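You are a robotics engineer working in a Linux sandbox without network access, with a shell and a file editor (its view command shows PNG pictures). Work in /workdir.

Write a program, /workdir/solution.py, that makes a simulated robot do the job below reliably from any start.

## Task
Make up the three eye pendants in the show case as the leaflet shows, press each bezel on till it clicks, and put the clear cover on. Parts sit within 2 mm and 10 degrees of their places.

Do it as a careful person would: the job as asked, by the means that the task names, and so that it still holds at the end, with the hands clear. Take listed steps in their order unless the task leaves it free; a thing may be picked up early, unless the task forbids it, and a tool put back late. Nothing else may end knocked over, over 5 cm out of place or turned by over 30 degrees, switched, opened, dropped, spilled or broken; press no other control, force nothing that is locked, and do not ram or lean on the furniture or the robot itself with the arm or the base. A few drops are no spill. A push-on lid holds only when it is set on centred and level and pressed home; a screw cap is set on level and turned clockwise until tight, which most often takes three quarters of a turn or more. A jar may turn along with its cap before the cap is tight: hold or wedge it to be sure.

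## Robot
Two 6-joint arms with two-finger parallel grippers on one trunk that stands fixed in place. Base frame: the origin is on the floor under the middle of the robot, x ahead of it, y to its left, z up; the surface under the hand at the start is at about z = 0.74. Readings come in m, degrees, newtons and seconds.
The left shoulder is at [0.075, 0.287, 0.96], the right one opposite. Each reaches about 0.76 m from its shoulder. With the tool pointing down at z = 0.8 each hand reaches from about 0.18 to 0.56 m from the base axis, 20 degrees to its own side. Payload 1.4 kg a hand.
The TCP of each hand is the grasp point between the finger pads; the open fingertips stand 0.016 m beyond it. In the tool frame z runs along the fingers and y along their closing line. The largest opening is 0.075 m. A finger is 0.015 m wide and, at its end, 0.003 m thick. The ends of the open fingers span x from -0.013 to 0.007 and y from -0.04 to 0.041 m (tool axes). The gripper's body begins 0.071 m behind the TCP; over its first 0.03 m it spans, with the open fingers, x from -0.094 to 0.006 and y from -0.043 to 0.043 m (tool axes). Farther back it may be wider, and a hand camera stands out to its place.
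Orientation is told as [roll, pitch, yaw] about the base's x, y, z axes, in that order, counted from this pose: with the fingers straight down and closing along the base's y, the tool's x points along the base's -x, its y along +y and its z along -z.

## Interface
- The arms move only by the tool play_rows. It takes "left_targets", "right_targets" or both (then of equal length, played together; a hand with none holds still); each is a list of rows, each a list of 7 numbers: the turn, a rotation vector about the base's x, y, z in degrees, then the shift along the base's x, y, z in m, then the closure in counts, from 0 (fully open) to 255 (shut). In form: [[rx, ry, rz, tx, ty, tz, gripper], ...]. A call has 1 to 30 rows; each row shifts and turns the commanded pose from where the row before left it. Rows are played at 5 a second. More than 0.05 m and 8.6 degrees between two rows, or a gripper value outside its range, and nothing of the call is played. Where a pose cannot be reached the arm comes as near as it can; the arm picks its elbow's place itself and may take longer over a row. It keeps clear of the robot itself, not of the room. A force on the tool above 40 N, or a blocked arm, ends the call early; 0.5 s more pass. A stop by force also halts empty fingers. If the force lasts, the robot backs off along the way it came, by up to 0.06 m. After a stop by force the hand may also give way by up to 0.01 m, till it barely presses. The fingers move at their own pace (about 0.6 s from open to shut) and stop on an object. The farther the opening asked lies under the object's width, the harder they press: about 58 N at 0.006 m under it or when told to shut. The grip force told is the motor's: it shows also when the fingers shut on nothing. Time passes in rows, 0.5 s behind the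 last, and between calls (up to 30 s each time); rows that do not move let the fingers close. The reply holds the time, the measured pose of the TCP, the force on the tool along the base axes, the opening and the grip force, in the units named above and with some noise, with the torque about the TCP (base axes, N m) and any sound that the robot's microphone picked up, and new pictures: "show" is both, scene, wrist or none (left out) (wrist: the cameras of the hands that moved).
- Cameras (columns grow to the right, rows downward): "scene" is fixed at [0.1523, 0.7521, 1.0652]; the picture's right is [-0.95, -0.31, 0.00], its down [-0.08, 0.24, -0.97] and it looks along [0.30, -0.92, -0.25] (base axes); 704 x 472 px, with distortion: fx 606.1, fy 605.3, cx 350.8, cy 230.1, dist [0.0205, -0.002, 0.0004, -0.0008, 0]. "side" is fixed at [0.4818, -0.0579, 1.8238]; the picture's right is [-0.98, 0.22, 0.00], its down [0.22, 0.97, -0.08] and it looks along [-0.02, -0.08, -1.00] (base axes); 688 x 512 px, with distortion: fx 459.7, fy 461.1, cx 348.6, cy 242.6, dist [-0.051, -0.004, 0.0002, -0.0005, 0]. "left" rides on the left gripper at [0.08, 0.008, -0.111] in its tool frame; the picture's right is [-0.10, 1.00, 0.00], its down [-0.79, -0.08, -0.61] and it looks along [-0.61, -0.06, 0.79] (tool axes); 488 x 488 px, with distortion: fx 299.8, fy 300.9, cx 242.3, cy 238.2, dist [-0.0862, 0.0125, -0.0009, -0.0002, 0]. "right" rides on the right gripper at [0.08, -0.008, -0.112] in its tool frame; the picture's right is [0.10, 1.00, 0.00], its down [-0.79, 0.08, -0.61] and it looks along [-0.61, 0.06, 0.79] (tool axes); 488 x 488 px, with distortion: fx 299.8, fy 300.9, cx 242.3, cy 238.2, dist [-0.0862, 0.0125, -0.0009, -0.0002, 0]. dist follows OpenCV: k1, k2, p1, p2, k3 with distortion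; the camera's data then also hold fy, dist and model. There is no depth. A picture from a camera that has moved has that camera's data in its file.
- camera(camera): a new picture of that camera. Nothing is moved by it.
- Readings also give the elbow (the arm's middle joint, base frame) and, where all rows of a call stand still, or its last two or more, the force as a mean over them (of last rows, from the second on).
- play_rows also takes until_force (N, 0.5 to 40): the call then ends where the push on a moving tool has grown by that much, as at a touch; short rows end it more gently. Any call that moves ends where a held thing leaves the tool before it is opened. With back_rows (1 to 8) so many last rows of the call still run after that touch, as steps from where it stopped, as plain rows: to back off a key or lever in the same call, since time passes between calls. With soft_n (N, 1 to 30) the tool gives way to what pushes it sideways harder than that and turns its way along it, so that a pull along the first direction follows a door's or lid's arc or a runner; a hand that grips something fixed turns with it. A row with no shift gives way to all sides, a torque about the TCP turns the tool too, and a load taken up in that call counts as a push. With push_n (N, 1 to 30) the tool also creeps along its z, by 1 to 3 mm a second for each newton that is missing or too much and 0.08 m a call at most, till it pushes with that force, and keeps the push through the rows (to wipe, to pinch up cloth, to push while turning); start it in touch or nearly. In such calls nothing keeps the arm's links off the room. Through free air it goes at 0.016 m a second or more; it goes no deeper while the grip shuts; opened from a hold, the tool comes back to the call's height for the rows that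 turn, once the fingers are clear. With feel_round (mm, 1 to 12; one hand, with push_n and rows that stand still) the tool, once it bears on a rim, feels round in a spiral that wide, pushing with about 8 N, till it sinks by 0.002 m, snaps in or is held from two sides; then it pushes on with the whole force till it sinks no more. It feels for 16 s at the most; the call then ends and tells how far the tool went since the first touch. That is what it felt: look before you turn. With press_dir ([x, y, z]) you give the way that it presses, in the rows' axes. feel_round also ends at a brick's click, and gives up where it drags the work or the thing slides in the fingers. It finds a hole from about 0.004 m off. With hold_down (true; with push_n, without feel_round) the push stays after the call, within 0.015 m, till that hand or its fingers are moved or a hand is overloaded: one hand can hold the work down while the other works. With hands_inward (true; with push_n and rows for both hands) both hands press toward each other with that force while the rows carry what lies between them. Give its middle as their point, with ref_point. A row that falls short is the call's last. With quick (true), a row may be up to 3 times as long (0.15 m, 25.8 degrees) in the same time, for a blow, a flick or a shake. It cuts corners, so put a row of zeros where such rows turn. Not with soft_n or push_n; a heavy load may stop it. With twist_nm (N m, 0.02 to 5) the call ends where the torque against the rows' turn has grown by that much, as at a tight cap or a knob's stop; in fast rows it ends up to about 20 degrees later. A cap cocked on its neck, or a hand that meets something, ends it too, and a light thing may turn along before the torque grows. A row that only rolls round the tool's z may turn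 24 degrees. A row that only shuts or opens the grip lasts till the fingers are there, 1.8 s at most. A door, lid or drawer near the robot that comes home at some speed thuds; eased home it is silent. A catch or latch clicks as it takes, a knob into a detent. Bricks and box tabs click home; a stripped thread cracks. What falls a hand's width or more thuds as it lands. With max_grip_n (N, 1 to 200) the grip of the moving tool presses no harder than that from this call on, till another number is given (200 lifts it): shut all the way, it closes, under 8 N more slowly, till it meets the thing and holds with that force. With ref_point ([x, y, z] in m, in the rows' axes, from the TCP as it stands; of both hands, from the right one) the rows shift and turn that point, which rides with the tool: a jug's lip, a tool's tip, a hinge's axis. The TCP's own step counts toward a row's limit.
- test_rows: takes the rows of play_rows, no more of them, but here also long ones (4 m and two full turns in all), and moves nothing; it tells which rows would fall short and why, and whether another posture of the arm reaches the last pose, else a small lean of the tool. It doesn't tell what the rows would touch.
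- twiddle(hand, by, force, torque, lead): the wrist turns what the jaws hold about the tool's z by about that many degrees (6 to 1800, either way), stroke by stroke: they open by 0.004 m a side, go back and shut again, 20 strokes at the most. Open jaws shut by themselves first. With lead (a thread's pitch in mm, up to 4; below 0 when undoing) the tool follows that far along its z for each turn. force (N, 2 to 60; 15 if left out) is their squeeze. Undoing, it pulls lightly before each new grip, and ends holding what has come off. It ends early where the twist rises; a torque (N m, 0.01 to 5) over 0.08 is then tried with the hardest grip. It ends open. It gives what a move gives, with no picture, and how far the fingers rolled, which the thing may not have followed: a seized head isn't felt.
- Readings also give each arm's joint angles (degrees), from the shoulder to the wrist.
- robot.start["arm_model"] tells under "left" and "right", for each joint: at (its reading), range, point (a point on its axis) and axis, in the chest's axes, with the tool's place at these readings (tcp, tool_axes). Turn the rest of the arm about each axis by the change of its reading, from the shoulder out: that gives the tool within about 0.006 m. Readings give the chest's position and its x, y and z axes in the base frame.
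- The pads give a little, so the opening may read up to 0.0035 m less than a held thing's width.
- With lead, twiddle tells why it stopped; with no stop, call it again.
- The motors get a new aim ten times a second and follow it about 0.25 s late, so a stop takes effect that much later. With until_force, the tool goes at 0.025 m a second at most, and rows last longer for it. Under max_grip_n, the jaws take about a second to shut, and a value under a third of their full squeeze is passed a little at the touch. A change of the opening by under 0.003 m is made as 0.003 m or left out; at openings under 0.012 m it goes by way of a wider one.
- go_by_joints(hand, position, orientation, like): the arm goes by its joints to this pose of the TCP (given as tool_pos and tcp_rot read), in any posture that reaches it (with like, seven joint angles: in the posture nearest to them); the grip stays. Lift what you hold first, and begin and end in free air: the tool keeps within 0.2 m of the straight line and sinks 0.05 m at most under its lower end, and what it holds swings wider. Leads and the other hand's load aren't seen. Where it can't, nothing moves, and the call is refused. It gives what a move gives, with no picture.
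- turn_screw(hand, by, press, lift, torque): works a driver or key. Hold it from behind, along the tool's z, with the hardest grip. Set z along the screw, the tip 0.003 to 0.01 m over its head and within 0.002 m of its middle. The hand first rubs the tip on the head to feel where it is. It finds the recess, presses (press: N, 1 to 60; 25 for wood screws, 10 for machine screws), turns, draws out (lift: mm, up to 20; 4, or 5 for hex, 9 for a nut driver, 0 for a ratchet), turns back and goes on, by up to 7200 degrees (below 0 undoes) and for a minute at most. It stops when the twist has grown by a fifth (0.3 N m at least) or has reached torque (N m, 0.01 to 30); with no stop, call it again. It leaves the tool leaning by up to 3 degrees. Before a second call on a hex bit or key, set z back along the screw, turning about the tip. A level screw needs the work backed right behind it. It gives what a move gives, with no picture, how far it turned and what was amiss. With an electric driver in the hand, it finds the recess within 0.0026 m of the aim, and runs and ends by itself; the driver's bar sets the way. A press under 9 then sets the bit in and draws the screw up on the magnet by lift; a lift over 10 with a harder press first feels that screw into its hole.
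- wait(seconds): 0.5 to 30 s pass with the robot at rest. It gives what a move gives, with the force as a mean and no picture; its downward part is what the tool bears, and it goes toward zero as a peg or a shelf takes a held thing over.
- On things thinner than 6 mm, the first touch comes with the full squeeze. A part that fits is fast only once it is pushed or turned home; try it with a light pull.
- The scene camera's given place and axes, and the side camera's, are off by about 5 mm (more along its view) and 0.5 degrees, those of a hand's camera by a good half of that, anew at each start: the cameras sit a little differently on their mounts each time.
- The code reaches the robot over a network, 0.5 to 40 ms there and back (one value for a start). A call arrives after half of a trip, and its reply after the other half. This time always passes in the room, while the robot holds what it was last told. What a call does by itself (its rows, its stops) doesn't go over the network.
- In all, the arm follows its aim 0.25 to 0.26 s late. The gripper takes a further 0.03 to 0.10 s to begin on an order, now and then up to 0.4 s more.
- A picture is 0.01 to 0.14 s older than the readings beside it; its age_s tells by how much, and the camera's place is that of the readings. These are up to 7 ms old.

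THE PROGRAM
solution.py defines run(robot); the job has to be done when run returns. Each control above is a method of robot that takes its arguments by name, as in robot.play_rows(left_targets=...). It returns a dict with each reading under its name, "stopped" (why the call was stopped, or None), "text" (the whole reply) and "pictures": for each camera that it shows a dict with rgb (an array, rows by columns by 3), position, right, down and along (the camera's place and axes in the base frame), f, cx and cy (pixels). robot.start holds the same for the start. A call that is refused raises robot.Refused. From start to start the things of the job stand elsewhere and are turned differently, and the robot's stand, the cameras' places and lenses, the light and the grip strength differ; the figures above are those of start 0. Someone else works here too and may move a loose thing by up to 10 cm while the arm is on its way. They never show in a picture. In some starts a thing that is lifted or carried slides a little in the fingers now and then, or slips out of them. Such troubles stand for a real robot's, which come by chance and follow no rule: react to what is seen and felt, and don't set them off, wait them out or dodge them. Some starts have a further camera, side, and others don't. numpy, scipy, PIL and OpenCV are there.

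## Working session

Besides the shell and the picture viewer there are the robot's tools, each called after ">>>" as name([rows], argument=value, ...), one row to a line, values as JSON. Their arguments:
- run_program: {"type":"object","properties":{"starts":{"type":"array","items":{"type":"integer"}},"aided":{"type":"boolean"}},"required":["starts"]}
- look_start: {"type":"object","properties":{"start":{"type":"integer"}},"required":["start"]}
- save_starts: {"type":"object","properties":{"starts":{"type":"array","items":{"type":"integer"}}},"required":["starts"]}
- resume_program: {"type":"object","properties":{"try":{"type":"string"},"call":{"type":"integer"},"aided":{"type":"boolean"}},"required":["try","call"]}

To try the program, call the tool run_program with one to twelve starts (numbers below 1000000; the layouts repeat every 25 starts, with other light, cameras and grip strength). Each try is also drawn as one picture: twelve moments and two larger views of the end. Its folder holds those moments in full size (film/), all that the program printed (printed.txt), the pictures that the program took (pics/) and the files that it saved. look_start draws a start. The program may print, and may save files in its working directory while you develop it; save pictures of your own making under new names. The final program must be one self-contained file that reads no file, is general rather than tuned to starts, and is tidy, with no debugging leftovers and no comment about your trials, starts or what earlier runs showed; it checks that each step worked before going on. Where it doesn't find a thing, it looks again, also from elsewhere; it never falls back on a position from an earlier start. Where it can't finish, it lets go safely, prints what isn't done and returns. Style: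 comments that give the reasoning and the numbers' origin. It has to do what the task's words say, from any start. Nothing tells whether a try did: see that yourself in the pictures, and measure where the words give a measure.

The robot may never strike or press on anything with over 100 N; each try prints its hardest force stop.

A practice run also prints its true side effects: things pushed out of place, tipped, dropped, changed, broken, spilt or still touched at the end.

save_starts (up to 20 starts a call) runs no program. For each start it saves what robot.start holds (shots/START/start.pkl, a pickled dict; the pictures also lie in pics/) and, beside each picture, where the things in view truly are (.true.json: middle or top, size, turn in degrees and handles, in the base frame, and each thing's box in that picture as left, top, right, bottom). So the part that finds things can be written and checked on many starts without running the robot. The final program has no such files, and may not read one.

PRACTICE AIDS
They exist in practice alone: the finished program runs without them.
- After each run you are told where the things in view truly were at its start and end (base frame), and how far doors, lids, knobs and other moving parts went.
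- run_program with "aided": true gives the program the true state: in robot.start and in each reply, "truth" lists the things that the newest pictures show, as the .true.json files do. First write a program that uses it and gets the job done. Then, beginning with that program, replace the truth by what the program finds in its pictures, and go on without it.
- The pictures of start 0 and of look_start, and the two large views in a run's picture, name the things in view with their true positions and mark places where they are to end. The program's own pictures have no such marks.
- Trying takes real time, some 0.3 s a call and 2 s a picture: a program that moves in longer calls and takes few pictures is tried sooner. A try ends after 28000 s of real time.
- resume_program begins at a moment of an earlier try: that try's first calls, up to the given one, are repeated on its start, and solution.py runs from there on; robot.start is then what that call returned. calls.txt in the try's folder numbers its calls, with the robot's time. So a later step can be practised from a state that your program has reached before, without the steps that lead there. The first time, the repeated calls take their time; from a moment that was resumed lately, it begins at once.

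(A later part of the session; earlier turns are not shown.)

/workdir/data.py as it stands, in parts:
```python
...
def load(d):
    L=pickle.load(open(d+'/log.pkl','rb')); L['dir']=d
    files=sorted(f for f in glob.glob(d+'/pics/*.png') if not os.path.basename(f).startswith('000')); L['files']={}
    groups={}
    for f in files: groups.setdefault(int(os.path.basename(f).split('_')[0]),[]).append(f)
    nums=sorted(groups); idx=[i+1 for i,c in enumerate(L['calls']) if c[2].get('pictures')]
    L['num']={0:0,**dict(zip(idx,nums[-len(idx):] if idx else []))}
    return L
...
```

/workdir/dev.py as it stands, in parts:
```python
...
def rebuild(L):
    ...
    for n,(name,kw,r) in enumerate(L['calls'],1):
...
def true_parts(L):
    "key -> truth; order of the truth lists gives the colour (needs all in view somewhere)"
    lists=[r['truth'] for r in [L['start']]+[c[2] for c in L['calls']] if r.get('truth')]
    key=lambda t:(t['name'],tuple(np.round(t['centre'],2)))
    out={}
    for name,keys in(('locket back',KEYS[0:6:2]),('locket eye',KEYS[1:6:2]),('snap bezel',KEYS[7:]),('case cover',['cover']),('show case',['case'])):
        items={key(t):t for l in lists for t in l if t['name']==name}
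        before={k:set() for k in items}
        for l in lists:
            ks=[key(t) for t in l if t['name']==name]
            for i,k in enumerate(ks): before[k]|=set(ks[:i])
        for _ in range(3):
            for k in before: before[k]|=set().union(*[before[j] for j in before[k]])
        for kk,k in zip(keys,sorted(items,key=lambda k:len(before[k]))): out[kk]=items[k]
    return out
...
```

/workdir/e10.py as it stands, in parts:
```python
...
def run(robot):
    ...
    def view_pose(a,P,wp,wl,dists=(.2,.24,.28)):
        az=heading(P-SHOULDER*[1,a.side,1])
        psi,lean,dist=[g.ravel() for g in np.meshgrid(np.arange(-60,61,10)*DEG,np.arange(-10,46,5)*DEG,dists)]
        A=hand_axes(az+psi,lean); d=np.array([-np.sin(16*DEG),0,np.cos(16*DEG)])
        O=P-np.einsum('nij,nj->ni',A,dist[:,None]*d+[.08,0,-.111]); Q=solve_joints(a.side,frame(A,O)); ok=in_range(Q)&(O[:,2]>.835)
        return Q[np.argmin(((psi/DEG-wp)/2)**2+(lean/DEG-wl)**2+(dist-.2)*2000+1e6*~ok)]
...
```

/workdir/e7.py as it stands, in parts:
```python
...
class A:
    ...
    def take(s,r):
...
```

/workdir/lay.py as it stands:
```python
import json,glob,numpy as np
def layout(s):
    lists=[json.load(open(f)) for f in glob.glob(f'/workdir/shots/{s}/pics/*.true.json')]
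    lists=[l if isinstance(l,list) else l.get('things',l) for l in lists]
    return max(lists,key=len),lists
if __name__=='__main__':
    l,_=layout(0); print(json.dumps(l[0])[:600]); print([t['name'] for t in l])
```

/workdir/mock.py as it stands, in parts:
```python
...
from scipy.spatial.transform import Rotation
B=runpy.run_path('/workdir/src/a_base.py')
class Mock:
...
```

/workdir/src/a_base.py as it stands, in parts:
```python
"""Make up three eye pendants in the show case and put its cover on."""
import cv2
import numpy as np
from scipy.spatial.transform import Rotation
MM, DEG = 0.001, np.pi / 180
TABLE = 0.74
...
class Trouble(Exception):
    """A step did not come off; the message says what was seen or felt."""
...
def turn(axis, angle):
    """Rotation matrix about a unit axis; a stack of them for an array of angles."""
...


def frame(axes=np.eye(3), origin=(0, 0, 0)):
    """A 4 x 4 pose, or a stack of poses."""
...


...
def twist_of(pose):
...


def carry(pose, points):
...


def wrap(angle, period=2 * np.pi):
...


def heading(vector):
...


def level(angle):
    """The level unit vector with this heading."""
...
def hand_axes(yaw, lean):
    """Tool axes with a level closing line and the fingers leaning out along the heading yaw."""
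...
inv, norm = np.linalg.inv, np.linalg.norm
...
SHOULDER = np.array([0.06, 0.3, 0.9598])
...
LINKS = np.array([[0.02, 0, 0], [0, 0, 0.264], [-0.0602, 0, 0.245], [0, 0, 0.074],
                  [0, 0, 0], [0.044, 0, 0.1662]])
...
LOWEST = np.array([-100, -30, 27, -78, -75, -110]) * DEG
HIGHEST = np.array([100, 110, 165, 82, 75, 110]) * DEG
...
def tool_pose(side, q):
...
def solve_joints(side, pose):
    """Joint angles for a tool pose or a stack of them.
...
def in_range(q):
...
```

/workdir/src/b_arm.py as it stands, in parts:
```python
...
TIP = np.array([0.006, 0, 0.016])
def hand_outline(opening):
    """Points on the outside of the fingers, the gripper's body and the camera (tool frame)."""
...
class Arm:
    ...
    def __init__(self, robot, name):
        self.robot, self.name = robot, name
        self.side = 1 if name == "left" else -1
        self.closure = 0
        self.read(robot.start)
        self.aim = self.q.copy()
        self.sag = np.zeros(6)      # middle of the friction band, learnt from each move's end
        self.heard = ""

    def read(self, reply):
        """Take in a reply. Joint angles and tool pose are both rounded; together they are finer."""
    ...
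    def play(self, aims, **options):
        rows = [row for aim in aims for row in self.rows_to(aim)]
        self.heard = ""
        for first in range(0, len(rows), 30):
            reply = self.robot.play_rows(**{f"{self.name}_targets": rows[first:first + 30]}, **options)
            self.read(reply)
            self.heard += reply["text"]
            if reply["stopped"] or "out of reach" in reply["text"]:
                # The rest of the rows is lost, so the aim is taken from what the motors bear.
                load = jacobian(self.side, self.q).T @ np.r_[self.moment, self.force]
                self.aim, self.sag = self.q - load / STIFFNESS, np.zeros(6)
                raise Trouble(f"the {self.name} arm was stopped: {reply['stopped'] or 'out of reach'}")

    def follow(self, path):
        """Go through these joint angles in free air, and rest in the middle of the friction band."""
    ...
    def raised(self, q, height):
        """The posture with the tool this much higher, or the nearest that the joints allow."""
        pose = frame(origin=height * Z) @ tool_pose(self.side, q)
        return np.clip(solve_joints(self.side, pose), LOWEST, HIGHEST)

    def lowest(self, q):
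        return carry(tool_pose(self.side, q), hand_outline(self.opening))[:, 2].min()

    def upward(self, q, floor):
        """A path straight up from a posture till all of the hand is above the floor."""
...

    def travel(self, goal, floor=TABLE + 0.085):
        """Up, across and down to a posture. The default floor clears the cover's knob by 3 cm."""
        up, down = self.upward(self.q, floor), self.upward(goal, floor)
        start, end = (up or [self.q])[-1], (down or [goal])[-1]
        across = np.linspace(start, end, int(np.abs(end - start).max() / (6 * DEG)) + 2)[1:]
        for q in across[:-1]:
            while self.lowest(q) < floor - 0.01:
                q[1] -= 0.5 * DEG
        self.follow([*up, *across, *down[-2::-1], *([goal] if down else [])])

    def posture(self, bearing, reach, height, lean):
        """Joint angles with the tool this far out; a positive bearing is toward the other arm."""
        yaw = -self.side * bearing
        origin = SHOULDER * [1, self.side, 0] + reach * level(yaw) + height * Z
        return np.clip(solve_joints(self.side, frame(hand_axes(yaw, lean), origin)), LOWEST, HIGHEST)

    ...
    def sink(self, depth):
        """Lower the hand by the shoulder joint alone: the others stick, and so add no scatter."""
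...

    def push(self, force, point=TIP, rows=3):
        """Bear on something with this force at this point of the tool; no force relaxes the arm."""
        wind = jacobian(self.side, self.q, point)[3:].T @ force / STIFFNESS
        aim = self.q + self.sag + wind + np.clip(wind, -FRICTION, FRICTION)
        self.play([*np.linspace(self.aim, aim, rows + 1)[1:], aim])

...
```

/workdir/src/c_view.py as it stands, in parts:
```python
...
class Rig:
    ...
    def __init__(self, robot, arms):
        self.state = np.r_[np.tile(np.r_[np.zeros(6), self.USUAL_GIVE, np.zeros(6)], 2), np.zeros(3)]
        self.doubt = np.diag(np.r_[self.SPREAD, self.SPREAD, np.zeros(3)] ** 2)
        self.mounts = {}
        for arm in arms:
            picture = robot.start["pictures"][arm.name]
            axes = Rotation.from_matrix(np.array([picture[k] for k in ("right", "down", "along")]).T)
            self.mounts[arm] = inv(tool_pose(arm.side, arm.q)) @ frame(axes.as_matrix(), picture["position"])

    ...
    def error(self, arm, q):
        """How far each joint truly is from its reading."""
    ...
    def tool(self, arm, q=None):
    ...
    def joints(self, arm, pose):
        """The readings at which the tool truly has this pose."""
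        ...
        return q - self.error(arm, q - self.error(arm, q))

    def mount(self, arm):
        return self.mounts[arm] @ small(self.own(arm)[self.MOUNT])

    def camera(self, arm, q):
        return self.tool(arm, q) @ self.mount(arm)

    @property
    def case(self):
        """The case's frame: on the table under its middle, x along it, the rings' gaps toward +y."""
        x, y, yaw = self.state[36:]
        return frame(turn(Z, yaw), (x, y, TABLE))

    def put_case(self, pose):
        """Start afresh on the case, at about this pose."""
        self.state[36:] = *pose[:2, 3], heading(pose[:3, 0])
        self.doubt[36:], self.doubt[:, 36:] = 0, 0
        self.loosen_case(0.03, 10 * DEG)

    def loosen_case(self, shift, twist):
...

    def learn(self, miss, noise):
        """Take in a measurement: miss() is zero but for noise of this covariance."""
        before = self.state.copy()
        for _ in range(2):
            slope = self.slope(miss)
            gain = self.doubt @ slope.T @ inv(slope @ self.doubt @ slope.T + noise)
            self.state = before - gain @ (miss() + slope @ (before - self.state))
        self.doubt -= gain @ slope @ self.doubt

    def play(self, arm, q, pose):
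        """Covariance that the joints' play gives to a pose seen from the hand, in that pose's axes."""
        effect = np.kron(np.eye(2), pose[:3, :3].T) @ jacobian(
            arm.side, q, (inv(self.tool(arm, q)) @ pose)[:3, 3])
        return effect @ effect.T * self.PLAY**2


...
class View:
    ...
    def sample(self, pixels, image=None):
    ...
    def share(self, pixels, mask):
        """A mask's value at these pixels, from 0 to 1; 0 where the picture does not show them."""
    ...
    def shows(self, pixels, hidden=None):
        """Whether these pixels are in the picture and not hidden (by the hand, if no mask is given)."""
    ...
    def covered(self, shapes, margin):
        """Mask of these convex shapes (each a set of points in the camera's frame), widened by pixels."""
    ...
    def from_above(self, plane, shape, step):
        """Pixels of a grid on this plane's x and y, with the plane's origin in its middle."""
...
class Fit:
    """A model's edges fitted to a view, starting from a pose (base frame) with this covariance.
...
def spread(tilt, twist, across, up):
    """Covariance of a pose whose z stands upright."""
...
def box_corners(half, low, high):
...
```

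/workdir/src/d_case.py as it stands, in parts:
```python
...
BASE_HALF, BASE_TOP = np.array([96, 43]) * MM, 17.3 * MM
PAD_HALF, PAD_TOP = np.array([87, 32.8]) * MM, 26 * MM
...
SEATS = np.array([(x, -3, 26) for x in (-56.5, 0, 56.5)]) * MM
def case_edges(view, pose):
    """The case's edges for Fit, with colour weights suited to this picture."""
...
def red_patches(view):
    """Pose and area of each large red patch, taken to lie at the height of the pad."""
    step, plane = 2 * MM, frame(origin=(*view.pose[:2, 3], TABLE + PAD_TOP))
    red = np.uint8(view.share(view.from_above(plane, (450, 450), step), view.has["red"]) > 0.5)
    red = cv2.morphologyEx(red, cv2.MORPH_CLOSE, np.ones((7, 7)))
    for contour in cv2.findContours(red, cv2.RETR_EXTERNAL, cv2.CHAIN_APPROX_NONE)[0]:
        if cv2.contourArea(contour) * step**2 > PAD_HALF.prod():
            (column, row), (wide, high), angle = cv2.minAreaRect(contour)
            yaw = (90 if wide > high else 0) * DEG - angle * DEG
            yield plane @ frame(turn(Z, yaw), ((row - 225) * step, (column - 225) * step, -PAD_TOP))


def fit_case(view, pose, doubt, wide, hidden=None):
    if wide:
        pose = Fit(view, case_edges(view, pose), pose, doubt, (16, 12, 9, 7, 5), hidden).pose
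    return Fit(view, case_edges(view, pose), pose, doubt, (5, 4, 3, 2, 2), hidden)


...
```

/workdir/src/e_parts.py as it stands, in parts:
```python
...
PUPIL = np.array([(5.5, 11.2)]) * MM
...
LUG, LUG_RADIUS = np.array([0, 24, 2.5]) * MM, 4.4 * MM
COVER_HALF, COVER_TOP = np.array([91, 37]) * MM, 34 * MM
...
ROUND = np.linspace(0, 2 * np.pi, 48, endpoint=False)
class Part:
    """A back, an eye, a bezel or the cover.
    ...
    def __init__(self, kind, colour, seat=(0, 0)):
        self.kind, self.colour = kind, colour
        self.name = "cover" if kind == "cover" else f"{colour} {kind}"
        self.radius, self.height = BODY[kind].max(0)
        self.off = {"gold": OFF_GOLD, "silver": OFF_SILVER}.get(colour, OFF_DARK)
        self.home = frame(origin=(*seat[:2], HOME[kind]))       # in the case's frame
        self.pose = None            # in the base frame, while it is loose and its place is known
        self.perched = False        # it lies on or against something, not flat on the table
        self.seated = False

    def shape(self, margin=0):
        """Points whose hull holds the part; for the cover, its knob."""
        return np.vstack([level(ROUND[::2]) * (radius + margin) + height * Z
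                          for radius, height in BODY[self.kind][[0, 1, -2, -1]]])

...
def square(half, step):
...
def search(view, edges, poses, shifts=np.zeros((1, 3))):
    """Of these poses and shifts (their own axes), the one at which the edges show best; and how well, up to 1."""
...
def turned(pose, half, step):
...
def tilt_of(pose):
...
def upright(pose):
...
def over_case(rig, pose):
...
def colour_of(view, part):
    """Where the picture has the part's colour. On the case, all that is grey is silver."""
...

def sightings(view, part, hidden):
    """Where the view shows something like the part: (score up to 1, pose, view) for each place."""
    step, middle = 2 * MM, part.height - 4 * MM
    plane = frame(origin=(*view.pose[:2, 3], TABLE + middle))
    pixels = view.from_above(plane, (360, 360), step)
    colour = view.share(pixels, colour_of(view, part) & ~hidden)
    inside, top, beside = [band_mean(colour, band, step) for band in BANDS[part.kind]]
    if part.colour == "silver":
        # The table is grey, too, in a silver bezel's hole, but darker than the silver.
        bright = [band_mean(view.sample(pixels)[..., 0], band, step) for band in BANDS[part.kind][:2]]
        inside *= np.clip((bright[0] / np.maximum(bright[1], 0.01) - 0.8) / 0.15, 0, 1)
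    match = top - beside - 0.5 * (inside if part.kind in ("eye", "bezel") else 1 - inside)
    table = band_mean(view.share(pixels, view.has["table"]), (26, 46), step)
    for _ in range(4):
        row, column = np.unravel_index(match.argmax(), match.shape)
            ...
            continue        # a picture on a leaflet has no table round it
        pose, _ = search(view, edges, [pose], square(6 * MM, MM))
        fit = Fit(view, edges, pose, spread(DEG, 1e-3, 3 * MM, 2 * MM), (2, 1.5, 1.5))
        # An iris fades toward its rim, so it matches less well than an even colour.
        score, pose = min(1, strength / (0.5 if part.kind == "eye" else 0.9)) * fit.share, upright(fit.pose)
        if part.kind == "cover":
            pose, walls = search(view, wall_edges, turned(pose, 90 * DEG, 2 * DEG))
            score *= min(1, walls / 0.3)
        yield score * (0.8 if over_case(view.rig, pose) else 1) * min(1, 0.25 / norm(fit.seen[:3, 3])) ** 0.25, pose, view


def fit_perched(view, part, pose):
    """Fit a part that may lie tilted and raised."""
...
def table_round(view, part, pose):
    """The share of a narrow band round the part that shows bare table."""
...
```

```bash
cd /workdir
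python - <<'E'
s=open('src/b_arm.py').read()
s=s.replace('''        self.heard = ""

    def read''','''        self.snaps = 0              # how many the microphone has heard
        self.true_pose = lambda q: tool_pose(self.side, q)      # the Rig puts a better one here

    def read''')
s=s.replace('''        self.heard = ""
        for first''','''        for first''')
s=s.replace('''            self.heard += reply["text"]
''','''            self.snaps += any(word in str(reply.get("heard")) for word in ("snap", "click"))
''')
s=s.replace('''        pose = frame(origin=height * Z) @ tool_pose(self.side, q)
        return np.clip(solve_joints(self.side, pose), LOWEST, HIGHEST)

    def lowest(self, q):
        return carry(tool_pose(self.side, q), hand_outline(self.opening))[:, 2].min()
''','''        return self.shifted(q, height * Z)

    def shifted(self, q, shift):
        pose = frame(origin=shift) @ tool_pose(self.side, q)
        return np.clip(solve_joints(self.side, pose), LOWEST, HIGHEST)

    def lowest(self, q):
        return carry(self.true_pose(q), hand_outline(self.opening))[:, 2].min()

    def drawn_in(self, q):
        """The posture with the fingertips near enough to swing clear of the leaflets at the back."""
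        out = (carry(self.true_pose(q), TIP) - SHOULDER * [1, self.side, 1]) * [1, 1, 0]
        return self.shifted(q, out * min(0, 0.58 / norm(out) - 1))
''')
old=s[s.index('    def travel('):s.index('    def posture(')]
new='''    def travel(self, goal, floor=TABLE + 0.075):
        """Up, across and down to a posture. The default floor clears the cover's knob by 2 cm."""
        up, down = self.upward(self.q, floor), self.upward(goal, floor)
        corners = [(up or [self.q])[-1], (down or [goal])[-1]]
        if abs(goal[0] - self.q[0]) > 8 * DEG:
            corners[1:1] = map(self.drawn_in, corners)
        across = [q for a, b in zip(corners, corners[1:]) if np.abs(b - a).max() > 1e-6
                  for q in np.linspace(a, b, int(np.abs(b - a).max() / (6 * DEG)) + 2)[1:]]
        for q in across[:-1]:
            while self.lowest(q) < floor - 0.008:
                q[1] -= 0.5 * DEG
        path = [*up, *across, *down[-2::-1]]
        self.follow(path + [goal] if down or not path else path)

    def rise(self, height):
        """Straight up, slowly at first."""
        self.follow([self.raised(self.q, share * height) for share in (0.2, 0.5, 1)])

'''
s=s.replace(old,new)
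s=s.replace('''    def push(self''','''    def tip_height(self):
        return carry(self.true_pose(self.q), TIP)[2]

    def land(self, depth):
        """Sink by about this much and on till the fingertips rest on something."""
        self.sink(depth + 2 * MM)
        for _ in range(4):
            before = self.tip_height()
            self.sink(5 * MM)
            if before - self.tip_height() < 1.2 * MM:
                return
        raise Trouble("the fingers found nothing to rest on")

    def push(self''')
open('src/b_arm.py','w').write(s)

s=open('src/c_view.py').read()
s=s.replace('''        self.mounts = {}
        for arm in arms:
''','''        self.mounts = {}
        self.contents = []      # hulls of what lies in the case, in its frame
        for arm in arms:
            arm.true_pose = functools.partial(self.tool, arm)
''')
s=s.replace('''    def learn(self, miss, noise):''','''    def surprise(self, miss, noise):
        """How far a measurement lies from what is expected, in standard deviations."""
        slope, off = self.slope(miss), miss()
        return np.sqrt(off @ inv(slope @ self.doubt @ slope.T + noise) @ off)

    def learn(self, miss, noise):''')
s=s.replace('''        self.doubt[36:], self.doubt[:, 36:] = 0, 0
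        self.loosen_case(0.03, 10 * DEG)
''','''        self.doubt[36:], self.doubt[:, 36:] = 0, 0
        self.loosen_case(0.05, 15 * DEG)
''')
s=s.replace('''    def play(self, arm, q, pose):''','''    def touch(self, arm, height):
        """The fingertips rest on something at this height."""
        measurement = (lambda: np.array([arm.tip_height() - height])), np.eye(1) * (1.2 * MM) ** 2
        if self.surprise(*measurement) < 4:
            self.learn(*measurement)

    def play(self, arm, q, pose):''')
open('src/c_view.py','w').write(s)
s=open('src/a_base.py').read()
s=s.replace('import cv2\n','import functools\n\nimport cv2\n')
open('src/a_base.py','w').write(s)

s=open('src/d_case.py').read()
s=s.replace("np.ones((7, 7))","np.ones((11, 11))")
s=s[:s.index('def fit_case')]+'''def fit_case(view, pose, doubt, wide):
    """A good fit of the case, starting from this pose, or None."""
    for reaches in [(16, 12, 9, 7, 5)] * wide + [(5, 4, 3, 2, 2)]:
        contents = [carry(inv(view.pose) @ pose, shape) for shape in view.rig.contents]
        fit = Fit(view, case_edges(view, pose), pose, doubt, reaches, view.hand | view.covered(contents, 1))
        pose = fit.pose
    return fit if fit.share > 0.7 and fit.count > (110 if wide else 50) else None


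def spot_case(views):
    """The best fit of the case in these views, with no idea of where it is: (view, fit) or None."""
    fits = [(view, fit_case(view, patch @ frame(turn(Z, flip)), spread(4 * DEG, 8 * DEG, 0.015, 0.01), True))
            for view in views for patch in red_patches(view) for flip in (0, np.pi)]
    return max(((view, fit) for view, fit in fits if fit and fit.pose[2, 2] > 0.95),
               key=lambda pair: pair[1].share ** 3 * pair[1].count, default=None)


def learn_case(view, fit):
    rig = view.rig
    noise = (inv(fit.info + 1e-6 * np.eye(6)) + spread(0.25 * DEG, 0.1 * DEG, 0.3 * MM, 0.3 * MM)
             + rig.play(view.arm, view.q, fit.pose))
    measurement = (lambda: twist_of(inv(view.pose @ fit.seen) @ rig.case)), noise
    dbg("   case", fit.share, fit.count, "surprise", rig.surprise(*measurement), measurement[0]() * np.repeat([1 / DEG, 1e3], 3))  #DBG
    if rig.surprise(*measurement) > 5.5:
        rig.put_case(fit.pose)      # no error of the arm explains that: the case has been moved
    rig.learn(*measurement)


def follow_case(view, anywhere=True):
    """Fit the case where it is thought to be, else anywhere in the view, and learn from that."""
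    rig, expected = view.rig, inv(view.pose) @ view.rig.case
    slope = rig.slope(lambda: twist_of(inv(view.pose @ expected) @ rig.case))
    doubt = (slope @ rig.doubt @ slope.T + rig.play(view.arm, view.q, rig.case)
             + spread(0.2 * DEG, 0.2 * DEG, MM, 0.5 * MM))
    fit = fit_case(view, rig.case, doubt, False) or fit_case(view, rig.case, 9 * doubt, True)
    if anywhere and not fit:
        _, fit = spot_case([view]) or (None, None)
    if fit:
        learn_case(view, fit)
    return fit
'''
open('src/d_case.py','w').write(s)

s=open('src/e_parts.py').read()
s=s.replace('''        self.pose = None            #''','''        # The fingertips rest on the table beside a part, but on top of the cover.
        self.grip_height = COVER_TOP if kind == "cover" else 0
        self.pose = None            #''')
s=s.replace('''    def shape(self''','''    @property
    def grip_point(self):
        return carry(self.pose, self.grip_height * Z)

    def shape(self''')
s=s.replace('''"""Where the view shows something like the part: (score up to 1, pose, view) for each place."""''','''"""Where the view shows something like the part: (score up to 1, pose) for each place."""''')
s=s.replace("** 0.25, pose, view","** 0.25, pose")
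s=s.replace("def sightings(view, part, hidden):","def sightings(view, part):")
s=s.replace('''    colour = view.share(pixels, colour_of(view, part) & ~hidden)
''','''    seated = view.covered([carry(inv(view.pose) @ view.rig.case, shape) for shape in view.rig.contents], 0)
    colour = view.share(pixels, colour_of(view, part) & ~seated)
''')
s=s.rstrip('\n')+'''


def oriented(view, part, pose, half):
    """The pose turned, by up to half, to where a back's lug or the cover's walls show; and how clearly."""
    if part.kind not in ("back", "cover"):
        return pose, 1
    edges = part.lug_edges if part.kind == "back" else wall_edges
    return search(view, edges, turned(pose, half, DEG))


def fit_part(view, part, pose, shifts, up=3 * MM, half=8 * DEG):
    """Fit a part that lies as in this pose but for one of these shifts and a turn of up to half."""
    colours = any_colour if part.kind != "eye" and part.perched else lambda edges: edges
    pose, _ = search(view, colours(part.round_edges), [pose], shifts)
    tilt, twist = (4 * DEG if part.perched else DEG), 1e-3
    if part.kind == "cover":
        pose, twist = oriented(view, part, pose, half)[0], 2 * DEG
    fit = Fit(view, colours(part.edges), pose, spread(tilt, twist, 3 * MM, up), (2.5, 1.5, 1.5))
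    fit.lug = 1
    if part.kind == "back":
        pose, fit.lug = oriented(view, part, fit.pose, half)
        fit.pose = pose if fit.lug > 0.3 else fit.pose
    return fit


def examine(view, part, pose):
    """Take the part's pose, and whether it is perched, from a close view. False if it is something else."""
    part.perched = over_case(view.rig, pose)
    fit = fit_part(view, part, pose, square(4 * MM, MM), half=np.pi if part.kind == "back" else 4 * DEG)
    if part.kind == "eye" or part.perched and part.kind != "cover":
        free = fit_perched(view, part, pose)
        leaning = tilt_of(free.pose) > 10 * DEG and free.share > fit.share
        dbg("   perch", tilt_of(free.pose) / DEG, (free.pose[2, 3] - TABLE) * 1e3, free.share, fit.share, table_round(view, part, free.pose))  #DBG
        if part.perched or leaning or table_round(view, part, free.pose) < 0.65:
            part.perched, fit.pose, fit.share = True, free.pose, free.share
    part.pose = fit.pose
    dbg("   examine", part.name, fit.share, fit.lug, part.pose[:3, 3] * 1e3, heading(part.pose[:3, 0]) / DEG, part=part.name, pose=part.pose, stage="examine")  #DBG
    if part.kind == "eye":
        pupil = carry(inv(view.pose) @ part.pose, level(ROUND) * 2.5 * MM + PUPIL[0, 1] * Z)
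        if np.median(view.sample(view.pixels(pupil)[None])[..., 1]) > 0.25:
            return False
    return fit.share > (0.4 if part.perched else 0.55) and (fit.lug > 0.3 or part.perched)


def off_home(view, part, case):
    """How far the part is seen from its place in the case (base axes), or None if it is not there."""
    home = case @ part.home
    if part.kind == "eye":
        pose, _ = search(view, part.edges, [home], square(8 * MM, 0.7 * MM))
        fit = Fit(view, part.edges, pose, spread(6 * DEG, 1e-3, 3 * MM, 0.7 * MM), (3, 2, 1.5))
        dbg("   eye", fit.share, twist_of(inv(home) @ fit.pose) * np.repeat([1 / DEG, 1e3], 3), (inv(home) @ pose)[:2, 3] * 1e3)  #DBG
        return (fit.pose - home)[:3, 3] * [1, 1, 0] if fit.share > 0.3 else None
    # The middle of the patch that has its colour, in the plane half way up its outline.
    step, size = 0.4 * MM, 160
    plane = home @ frame(origin=(47 if part.kind == "cover" else 4.3) * MM * Z)
    patch = view.share(view.from_above(plane, (size, size), step), view.has[part.colour.replace("silver", "grey")])
    # Closing mends highlights; opening takes off the lug.
    patch = cv2.morphologyEx(np.uint8(patch > 0.5), cv2.MORPH_CLOSE, np.ones((5, 5)))
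    contours = cv2.findContours(patch, cv2.RETR_EXTERNAL, cv2.CHAIN_APPROX_NONE)[0]
    if not contours:
        return None
    patch = cv2.drawContours(0 * patch, [max(contours, key=cv2.contourArea)], 0, 1, -1)
    patch = cv2.morphologyEx(patch, cv2.MORPH_OPEN, cv2.getStructuringElement(cv2.MORPH_ELLIPSE, (27, 27)))
    dbg("   patch", patch.sum() * step**2 / (np.pi * part.radius**2))  #DBG
    if patch.sum() * step**2 < 0.6 * np.pi * part.radius**2:
        return None
    return home[:3, :2] @ (np.argwhere(patch).mean(0) - size // 2) * step
'''
open('src/e_parts.py','w').write(s)
E
cat > src/f_plan.py <<'E'
# ---------------------------------------------------------------- planning a move

YAWS, LEANS = np.arange(0, 360, 10) * DEG, np.arange(5, 56, 5) * DEG
# Places where a part may be put down between two moves: both arms reach the middle ones.
SPOTS = np.array([(x, y, TABLE) for x in np.arange(0.30, 0.57, 0.0375) for y in np.arange(-0.44, 0.45, 0.04)])
# The jaws come down this much wider than what they take.
ROOM = 14 * MM


def grip_pose(yaw, lean, point):
    """Tool pose with the fingertips level with this point, and the pads' middles just above it."""
    axes = hand_axes(yaw, lean)
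    ahead = (4 * MM * np.cos(1.2 * np.asarray(lean)) ** 2)[..., None] * level(yaw)
    return frame(axes, point - ahead - axes @ TIP)


def near_body(poses):
    """Whether the camera or the wrist comes as near the trunk as test_rows was found to refuse."""
    camera, wrist = [poses[..., 0, :3] @ point + poses[..., 0, 3] for point in ([0.09, 0, -0.111], -LINKS[5])]
    return (camera < 0.198) | (wrist < 0.205)


def view_posture(rig, arm, point, swing=0, lean=0, clearance=0.08):
    """A posture that shows the point clear of the fingers, from close by and about this swing and lean."""
    swings, leans, distances = [grid.ravel() for grid in np.meshgrid(
        np.arange(-60, 61, 10) * DEG, np.arange(-15, 51, 5) * DEG, np.arange(0.16, 0.5, 0.02))]
    axes = hand_axes(heading(point - SHOULDER * [1, arm.side, 1]) + swings, leans)
    # 16 degrees off the tool's z is half way between the fingertips and the picture's edge.
    in_tool = rig.mount(arm)[:3, 3] + np.outer(distances, turn(Y, -16 * DEG) @ Z)
    poses = frame(axes, point - np.einsum("nij,nj->ni", axes, in_tool))
    q = solve_joints(arm.side, poses) - rig.error(arm, arm.q)
    able = in_range(q) & ~near_body(poses) & (q[:, 2] < 155 * DEG) & (poses[:, 2, 3] > TABLE + TIP[2] + clearance)
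    cost = ((swings - swing) / (20 * DEG)) ** 2 + ((leans - lean) / (10 * DEG)) ** 2 + 40 * distances
    if not able.any():
        raise Trouble(f"the {arm.name} camera cannot get a look there")
    return np.clip(rig.joints(arm, poses[np.argmin(np.where(able, cost, np.inf))]), LOWEST, HIGHEST)


class Planner:
    """Chooses grips by what the arms reach and what stands on the table."""
    STEP, SHAPE, PLANE = 3 * MM, (280, 520), frame(origin=(0.5, 0, TABLE + 3 * MM))

    def __init__(self, rig, arms, parts):
        self.rig, self.arms, self.parts = rig, arms, parts
        self.bare = np.zeros(self.SHAPE, bool)      # where bare table has been seen
        self.failures = []                          # (arm, point, yaw, lean) of grips that went wrong
        self.heights = self.clutter = None

    def cells(self, points):
        at = np.round((points[..., :2] - self.PLANE[:2, 3]) / self.STEP).astype(int) + np.array(self.SHAPE) // 2
        return np.clip(at, 0, np.array(self.SHAPE) - 1)

    def patch(self, points):
        """The cells under the hull of these points."""
        hull = cv2.convexHull(np.int32(self.cells(points)[:, ::-1]))
        return cv2.fillConvexPoly(np.zeros(self.SHAPE, np.uint8), hull, 1) > 0

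    def see(self, view, round_part=None):
        """Add the bare table that a view shows. Round the given part it overrules earlier views."""
        pixels = view.from_above(self.PLANE, self.SHAPE, self.STEP)
        if round_part:
            self.bare &= ~(self.patch(round_part.pose[:3, 3] + 0.06 * level(ROUND)) & view.shows(pixels))
        self.bare |= view.share(pixels, view.has["table"]) > 0.6

    def draw(self, handled):
        """Map the heights of everything but the handled part and what lies beneath it in its seat."""
        self.clutter = cv2.morphologyEx(np.uint8(~self.bare), cv2.MORPH_OPEN, np.ones((2, 2))) > 0
        margin, case = 3 * MM, self.rig.case
        things = [carry(case, box_corners(BASE_HALF + margin, 0, BASE_TOP - MM)),
                  carry(case, box_corners(PAD_HALF + margin, 0, PAD_TOP))]
        for part in self.parts:
            pose = case @ part.home if part.seated else part.pose
            if pose is None or part.seated and (part.home[0, 3] == handled.home[0, 3] or handled.kind == "cover"):
                continue
            if part is handled:
                self.clutter &= ~self.patch(carry(pose, part.shape(6 * MM)))
                if part.kind == "back":
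                    self.clutter &= ~self.patch(carry(pose, LUG + 9 * MM * level(ROUND)))
                if part.kind == "cover":
                    self.clutter &= ~self.patch(carry(pose, box_corners(COVER_HALF, 0, 0)))
                continue
            things.append(carry(pose, part.shape(margin)))
            if part.kind == "cover":
                things.append(carry(pose, box_corners(COVER_HALF + 2 * margin, 0, COVER_TOP)))
        # What is not known is at least as high as the drying board.
        self.heights = self.clutter * 8 * MM
        for points in things:
            self.heights = np.maximum(self.heights, self.patch(points) * (points[:, 2].max() - TABLE))

    def costs(self, arm, points, opening):
        """For each point, yaw and lean, the cost of setting the fingertips there; infinite if it can't be."""
        yaws, leans = np.meshgrid(YAWS, LEANS, indexing="ij")
        points = np.reshape(points, (-1, 1, 1, 3))
        poses = grip_pose(yaws, leans, points)
        q = solve_joints(arm.side, poses) - self.rig.error(arm, arm.q)
        elbow, pitch, tilt, roll = np.moveaxis(q[..., 2:], -1, 0) / DEG
        # A stretched elbow and a leaning hand are less exact; the limits leave room to correct.
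        cost = (np.maximum(0, 65 - elbow) / 20) ** 2 + (leans / (30 * DEG)) ** 2 + (roll / 80) ** 2 + (tilt / 30) ** 2
        able = in_range(q) & (np.abs(roll) < 100) & (pitch < 76) & (elbow < 157) & ~near_body(poses)
        outline = hand_outline(opening)
        hand = np.einsum("nij,pj->npi", poses[able][:, :3, :3], outline) + poses[able][:, None, :3, 3]
        rows, columns = np.moveaxis(self.cells(hand), -1, 0)
        above = hand[..., 2] - TABLE - 0.04 * norm(outline - TIP * [1, 0, 1], axis=1) * (outline[:, 2] < 0.01)
        depth = np.maximum(self.heights[rows, columns] - above - 0.1 * MM, 0) / MM
        fingers = outline[:, 0] < 0.01
        # A fingertip that lands on something does no harm and is noticed; the camera must touch nothing.
        # Unknown things may be as high as the clay horns, 40 mm.
        cost[able] += (np.minimum(3 * depth.max(1), 9) + 4 * (depth > 0).sum(1) ** 0.5
                       + np.where(depth[:, ~fingers].any(1), np.inf, 0)
                       + 3 * (self.clutter[rows, columns] & (above < 0.045))[:, ~fingers].any(1))
        for other, point, yaw, lean in self.failures:
            if other is arm:
                near = norm(points[..., :2] - point[:2], axis=-1) < 0.025
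                cost += 6 * near * np.exp(-(wrap(yaws - yaw) / (30 * DEG)) ** 2 - ((leans - lean) / (20 * DEG)) ** 2)
        return np.where(able, cost, np.inf)

    def touch(self, part, point, opening, busy):
        """The best (arm, yaw, lean) to touch a part in the case. Changing from the busy arm costs a little."""
        self.draw(part)
        costs = np.array([self.costs(arm, point, opening)[0] + 0.7 * (arm is not busy) for arm in self.arms])
        arm, yaw, lean = np.unravel_index(costs.argmin(), costs.shape)
        if not np.isfinite(costs.min()):
            raise Trouble(f"no arm reaches the {part.name} in the case")
        return self.arms[arm], YAWS[yaw], LEANS[lean]

    def grip_costs(self, part, facing):
        """What the part itself adds, for each yaw and lean, while its x has this heading."""
        cost = np.zeros((len(YAWS), len(LEANS)))
        if part.kind == "back":         # a finger must not meet the lug
            cost[np.abs(np.sin(YAWS - facing)) < np.sin(42 * DEG)] = np.inf
        if part.kind == "eye":          # a finger that leans much gets less of the low rim
            cost += np.maximum(0, LEANS / DEG - 30) / 5
        return cost

    def room(self, part):
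        """For each spot and heading of the part, whether the table is free there."""
        footprint = (square(0.1, 0.01) * (*(COVER_HALF + 0.012) / 0.1, 0) if part.kind == "cover"
                     else np.vstack([level(ROUND) * radius for radius in (0.008, 0.018, 0.028, 0.038)]))
        rows, columns = np.moveaxis(self.cells(SPOTS[:, None, None] + footprint @ turn(Z, YAWS).mT), -1, 0)
        return ~self.heights[rows, columns].any(-1)

    def move(self, part, seat):
        """The next move that takes the part toward this seat, or just to a free spot if seat is None.

        It gives (arm, yaw at the pick, lean, yaw at the end, spot or None for the seat), or None if no
        hand can take the part. The hand keeps its lean, so that the part stays level, and turns about
        the upright. Where one move doesn't do, the first leaves the part where a second will.
        """
        self.draw(part)
        count, opening, facing = len(YAWS), 2 * part.radius + ROOM, heading(part.pose[:3, 0])
        ahead = (np.arange(count)[:, None] + np.arange(count)) % count      # [turn, yaw] -> yaw after it
        own = self.grip_costs(part, facing)
        if part.perched:        # close along the line that it is tilted about
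            own += (30 * (level(YAWS + np.pi / 2) @ part.pose[:3, 2]) ** 2 * 4)[:, None]
        picks = [self.costs(arm, part.grip_point + 2 * MM * Z * part.perched, opening)[0] + own for arm in self.arms]
        turns, total = np.zeros(count), np.full(1, np.inf)
        if seat is not None:
            period = {"back": 2 * np.pi, "cover": np.pi}.get(part.kind, 10 * DEG)
            turns[np.abs(wrap(YAWS - heading(seat[:3, 0]) + facing, period)) > 5.01 * DEG] = np.inf
            ends = [self.costs(arm, carry(seat, part.grip_height * Z), opening - 4 * MM)[0] for arm in self.arms]
            total = np.array([pick + end[ahead] + turns[:, None, None] for pick, end in zip(picks, ends)])
            if part.perched:
                total[:] = np.inf
        best = total.min()
        if best > 7:
            room = np.roll(self.room(part), -round(facing / YAWS[1]), 1)      # [spot, turn]
            spots, room = SPOTS[room.any(1)], room[room.any(1)]
            stops = [self.costs(arm, spots + part.grip_height * Z, opening) for arm in self.arms]
            later = np.zeros(room.shape)
            if seat is not None:
                for first in range(count):
                    rest = np.nonzero(np.isfinite(np.roll(turns, -first)))[0]
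                    end = [end[ahead[rest]].min(0) + self.grip_costs(part, facing + YAWS[first]) for end in ends]
                    later[:, first] = np.min([(stop + e).min((1, 2)) for stop, e in zip(stops, end)], 0)
            # Where no second move would do, a third may; it has most choice from the table's middle.
            later = np.minimum(later, 40 + 30 * norm(spots[:, :2] - (0.4, 0), axis=1)[:, None])
            later += np.where(room, 3 + 3 * norm(spots - part.pose[:3, 3], axis=1)[:, None], np.inf)
            staged = np.array([np.float32(pick) + np.float32(stop)[:, ahead] + np.float32(later)[..., None, None]
                               for pick, stop in zip(picks, stops)])
            if staged.size and staged.min() < best:
                arm, spot, change, yaw, lean = np.unravel_index(staged.argmin(), staged.shape)
                dbg("   plan", best, "staged", staged.min(), "pick", picks[arm][yaw, lean], "later", later[spot, change])  #DBG
                return self.arms[arm], YAWS[yaw], LEANS[lean], YAWS[ahead[change, yaw]], spots[spot]
        if not np.isfinite(best):
            return None
        arm, change, yaw, lean = np.unravel_index(total.argmin(), total.shape)
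        dbg("   plan", best, "pick", picks[arm][yaw, lean])  #DBG
        return self.arms[arm], YAWS[yaw], LEANS[lean], YAWS[ahead[change, yaw]], None

    def refuge(self, arm, part, lean, facing):
        """The best (yaw, spot) to put a held part down. facing is its heading for a yaw of 0."""
        self.draw(part)
        room = np.roll(self.room(part), -round(facing / YAWS[1]), 1)
        costs = self.costs(arm, SPOTS + part.grip_height * Z, 2 * part.radius + ROOM)[..., np.abs(LEANS - lean).argmin()]
        costs = np.where(room, costs + 10 * norm(SPOTS - self.rig.tool(arm)[:3, 3], axis=1)[:, None], np.inf)
        if not np.isfinite(costs.min()):
            raise Trouble(f"there is no free spot for the {part.name}")
        spot, yaw = np.unravel_index(costs.argmin(), costs.shape)
        return YAWS[yaw], SPOTS[spot]
E
cat > t17.py <<'E'
"planner on true layouts"
from dev import *
from lay import layout
import time
L=load('runs/012_start20'); rig,arms,_=rebuild({**L,'calls':[]}); arms=list(arms.values())
msg=[]
def dbg(*a,**k): msg.append(a)
LAND={'back':30,'eye':34.5,'bezel':31.5,'cover':17.3}
for s in map(int,sys.argv[1:] or range(25)):
    ls=layout(s)[1]+(layout(s+25)[1] if s<15 else []); l=max(ls,key=len)
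    parts=[Part(k,c,seat) for k,cs in(('back',('gold','silver','black')),('eye',('green','blue','orange')),('bezel',('gold','silver','black'))) for c,seat in zip(cs,SEATS)]+[Part('cover','gold')]
    pl=Planner(rig,arms,parts); pl.bare[:]=True; cnt={}
    for t in l:
        P=frame(turn(Z,t['yaw']*DEG),(*t['centre'][:2],TABLE)); n=t['name']; i=cnt[n]=cnt.get(n,-1)+1
        if n=='show case': rig.put_case(P)
        elif n in('locket back','locket eye','snap bezel','case cover'):
            p=parts[{'locket back':0,'locket eye':3,'snap bezel':6,'case cover':9}[n]+i]; p.pose=P@frame(origin=(0,-.0045*(p.kind=='back'),0))
            if p.kind=='eye' and t['centre'][2]>.748: p.perched=True; p.pose[2,3]=t['centre'][2]-.006
        else: pl.bare&=~pl.patch(carry(P,box_corners(np.array(t['size'][:2])/2,0,0)))
    out=[]; t0=time.time()
    for p in [p for p in parts if p.perched]+parts:
        txt=''
        for k in range(4):
            seat=rig.case@frame(origin=(*p.home[:2,3],LAND[p.kind]*MM)); was=p.perched; m=pl.move(p,seat)
            if m is None: txt+='FAR'; p.pose[:2,3]-=.08*level(heading(p.pose[:3,3]-[.06,.3*np.sign(p.pose[1,3]),0]))[:2]; continue
            a,y,lean,y2,spot=m; c=msg[-1][3 if spot is not None else 1]
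            txt+='%s%d(%d)'%(a.name[0].upper(),round(lean/DEG),c)
            if spot is None: p.seated=True; break
            p.pose=frame(turn(Z,heading(p.pose[:3,0])+y2-y),spot); p.perched=False
            if was: break
        out.append(txt)
    print(s,*out,'%.0fs'%(time.time()-t0))
E
python t17.py
```

```text
Traceback (most recent call last):
  File "/workdir/t17.py", line 26, in <module>
    a,y,lean,y2,spot=m; c=msg[-1][3 if spot is not None else 1]
                          ~~~^^^^
IndexError: list index out of range
```

```bash
cd /workdir && sed -i 's/^def dbg(\*a,\*\*k): msg.append(a)/import dev; dev.dbg=lambda *a,**k: msg.append(a)/' t17.py && python t17.py
```

```text
0 L5(4) R30(2) R25(3) R20(1) L25(1) R25(1) R20(1) R45(4) R25(1) R20(1) L35(3) 1s
1 R5(5)L25(1) R20(8)L30(2) R25(1) L25(1) L30(2) R25(1) R35(3) R30(2) R25(1) L35(3) 2s
2 L35(3) R15(9)L35(3) R40(3) L35(4) L35(4) L35(4) L35(3) R45(6) R40(3) L35(3) 1s
3 R40(4) R30(2) R25(3) L20(0) L25(1) L30(2) R40(3) R30(2) R25(1) L45(6) 0s
4 L5(5) L30(3) R30(10)L35(3) R30(2) L30(2) L30(2) L30(3) R5(6)L30(2) R40(3) R30(2) L35(5) 4s
5 L5(3) L5(3) R10(2) R20(1) L35(6) L5(0) L5(0) L15(0) R40(3) L15(0) L45(5) L25(2) 2s
6 R20(1) R5(3) R5(7)R30(3) R20(0) R30(3) L5(5)R30(2) R5(0) R15(0) R25(1) L25(6)R15(0) 4s
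7 L5(4) R20(7)R25(2) R20(1) R15(0) L30(3) R20(0) R15(0) R25(1) R20(1) R15(0) L40(5) 2s
8 L5(3) L5(3) R5(0) R30(8)R5(2) R20(3) R10(0) R20(0) L15(0) R10(0) R25(1) R20(0) L30(2) 3s
9 R5(0) R10(0) R15(5) L5(0) L5(0) L10(0) R15(0) L5(0) R15(0) L35(3) 0s
10 L5(3) R30(9)L5(1) R15(1) L30(2) R25(1) L5(0) L5(0) R25(1) FARR35(2) FARR40(4) L30(3) 4s
11 L10(3) L5(3) R25(4) L15(0) R10(0) L5(0) L40(6) L5(0) R10(0) L5(0) R5(0) L25(1) 2s
12 R5(2) R25(6) R30(5) L20(0) L20(0) L30(2) R20(0) R20(1) R30(2) L25(2) 0s
13 R25(9)R20(2) R5(1) L30(2) R25(1) L20(0) L40(6) R20(0) FARR35(2) R5(0) L35(3) 2s
14 R15(3) FARR30(14)R30(4) R5(9)L45(5) L25(1) L30(3) R35(5) R20(0) R30(2) R40(4) L35(2) 3s
15 L10(3) R5(1) R15(1) R5(0) R10(0) L5(0) R5(0) R25(1) L5(0) R25(1) L20(1) 1s
16 L10(5) R5(7)R30(2) R5(7)R35(3) R40(4) R30(2) L5(7)R30(3) R35(5) R30(2) R40(4) R40(3) L55(9) 5s
17 L5(5) L5(3) R5(6)L25(1) R25(2) R15(3) L25(1) L15(0) L10(0) R35(2) L15(0) L15(1) L20(1) 3s
18 R5(2) R5(0) R5(1) L30(2) L30(2) L35(4) R25(1) R10(0) R10(0) R5(0) 0s
19 L5(3) R5(1) R5(1) R5(0) L30(3) R5(0) L15(0) R25(1) R5(0) R5(0) L25(1) 1s
20 R5(4) R5(3) R20(2) R25(7)R15(2) R5(4)R15(1) R20(0) L30(2) R15(0) R25(1) R15(0) R15(0) L30(3) 4s
21 R10(2) R35(9)R5(1) R35(6) L40(6) L15(0) L10(0) R15(0) L20(0) R5(0) L15(1) 1s
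22 R5(5) R25(2) R5(7)R30(2) L25(3) R25(1) L30(2) L25(1) R25(1) R35(2) R35(3) L35(4) 2s
23 R15(4) R25(1) R15(1) R15(0) R20(0) R35(4) R15(0) R35(3) R15(0) R15(0) L55(8) 2s
24 R5(6)R25(1) R5(5)R20(1) R20(0) L25(1) L30(2) R20(0) R25(1) R20(0) R30(2) L35(3) 2s
```

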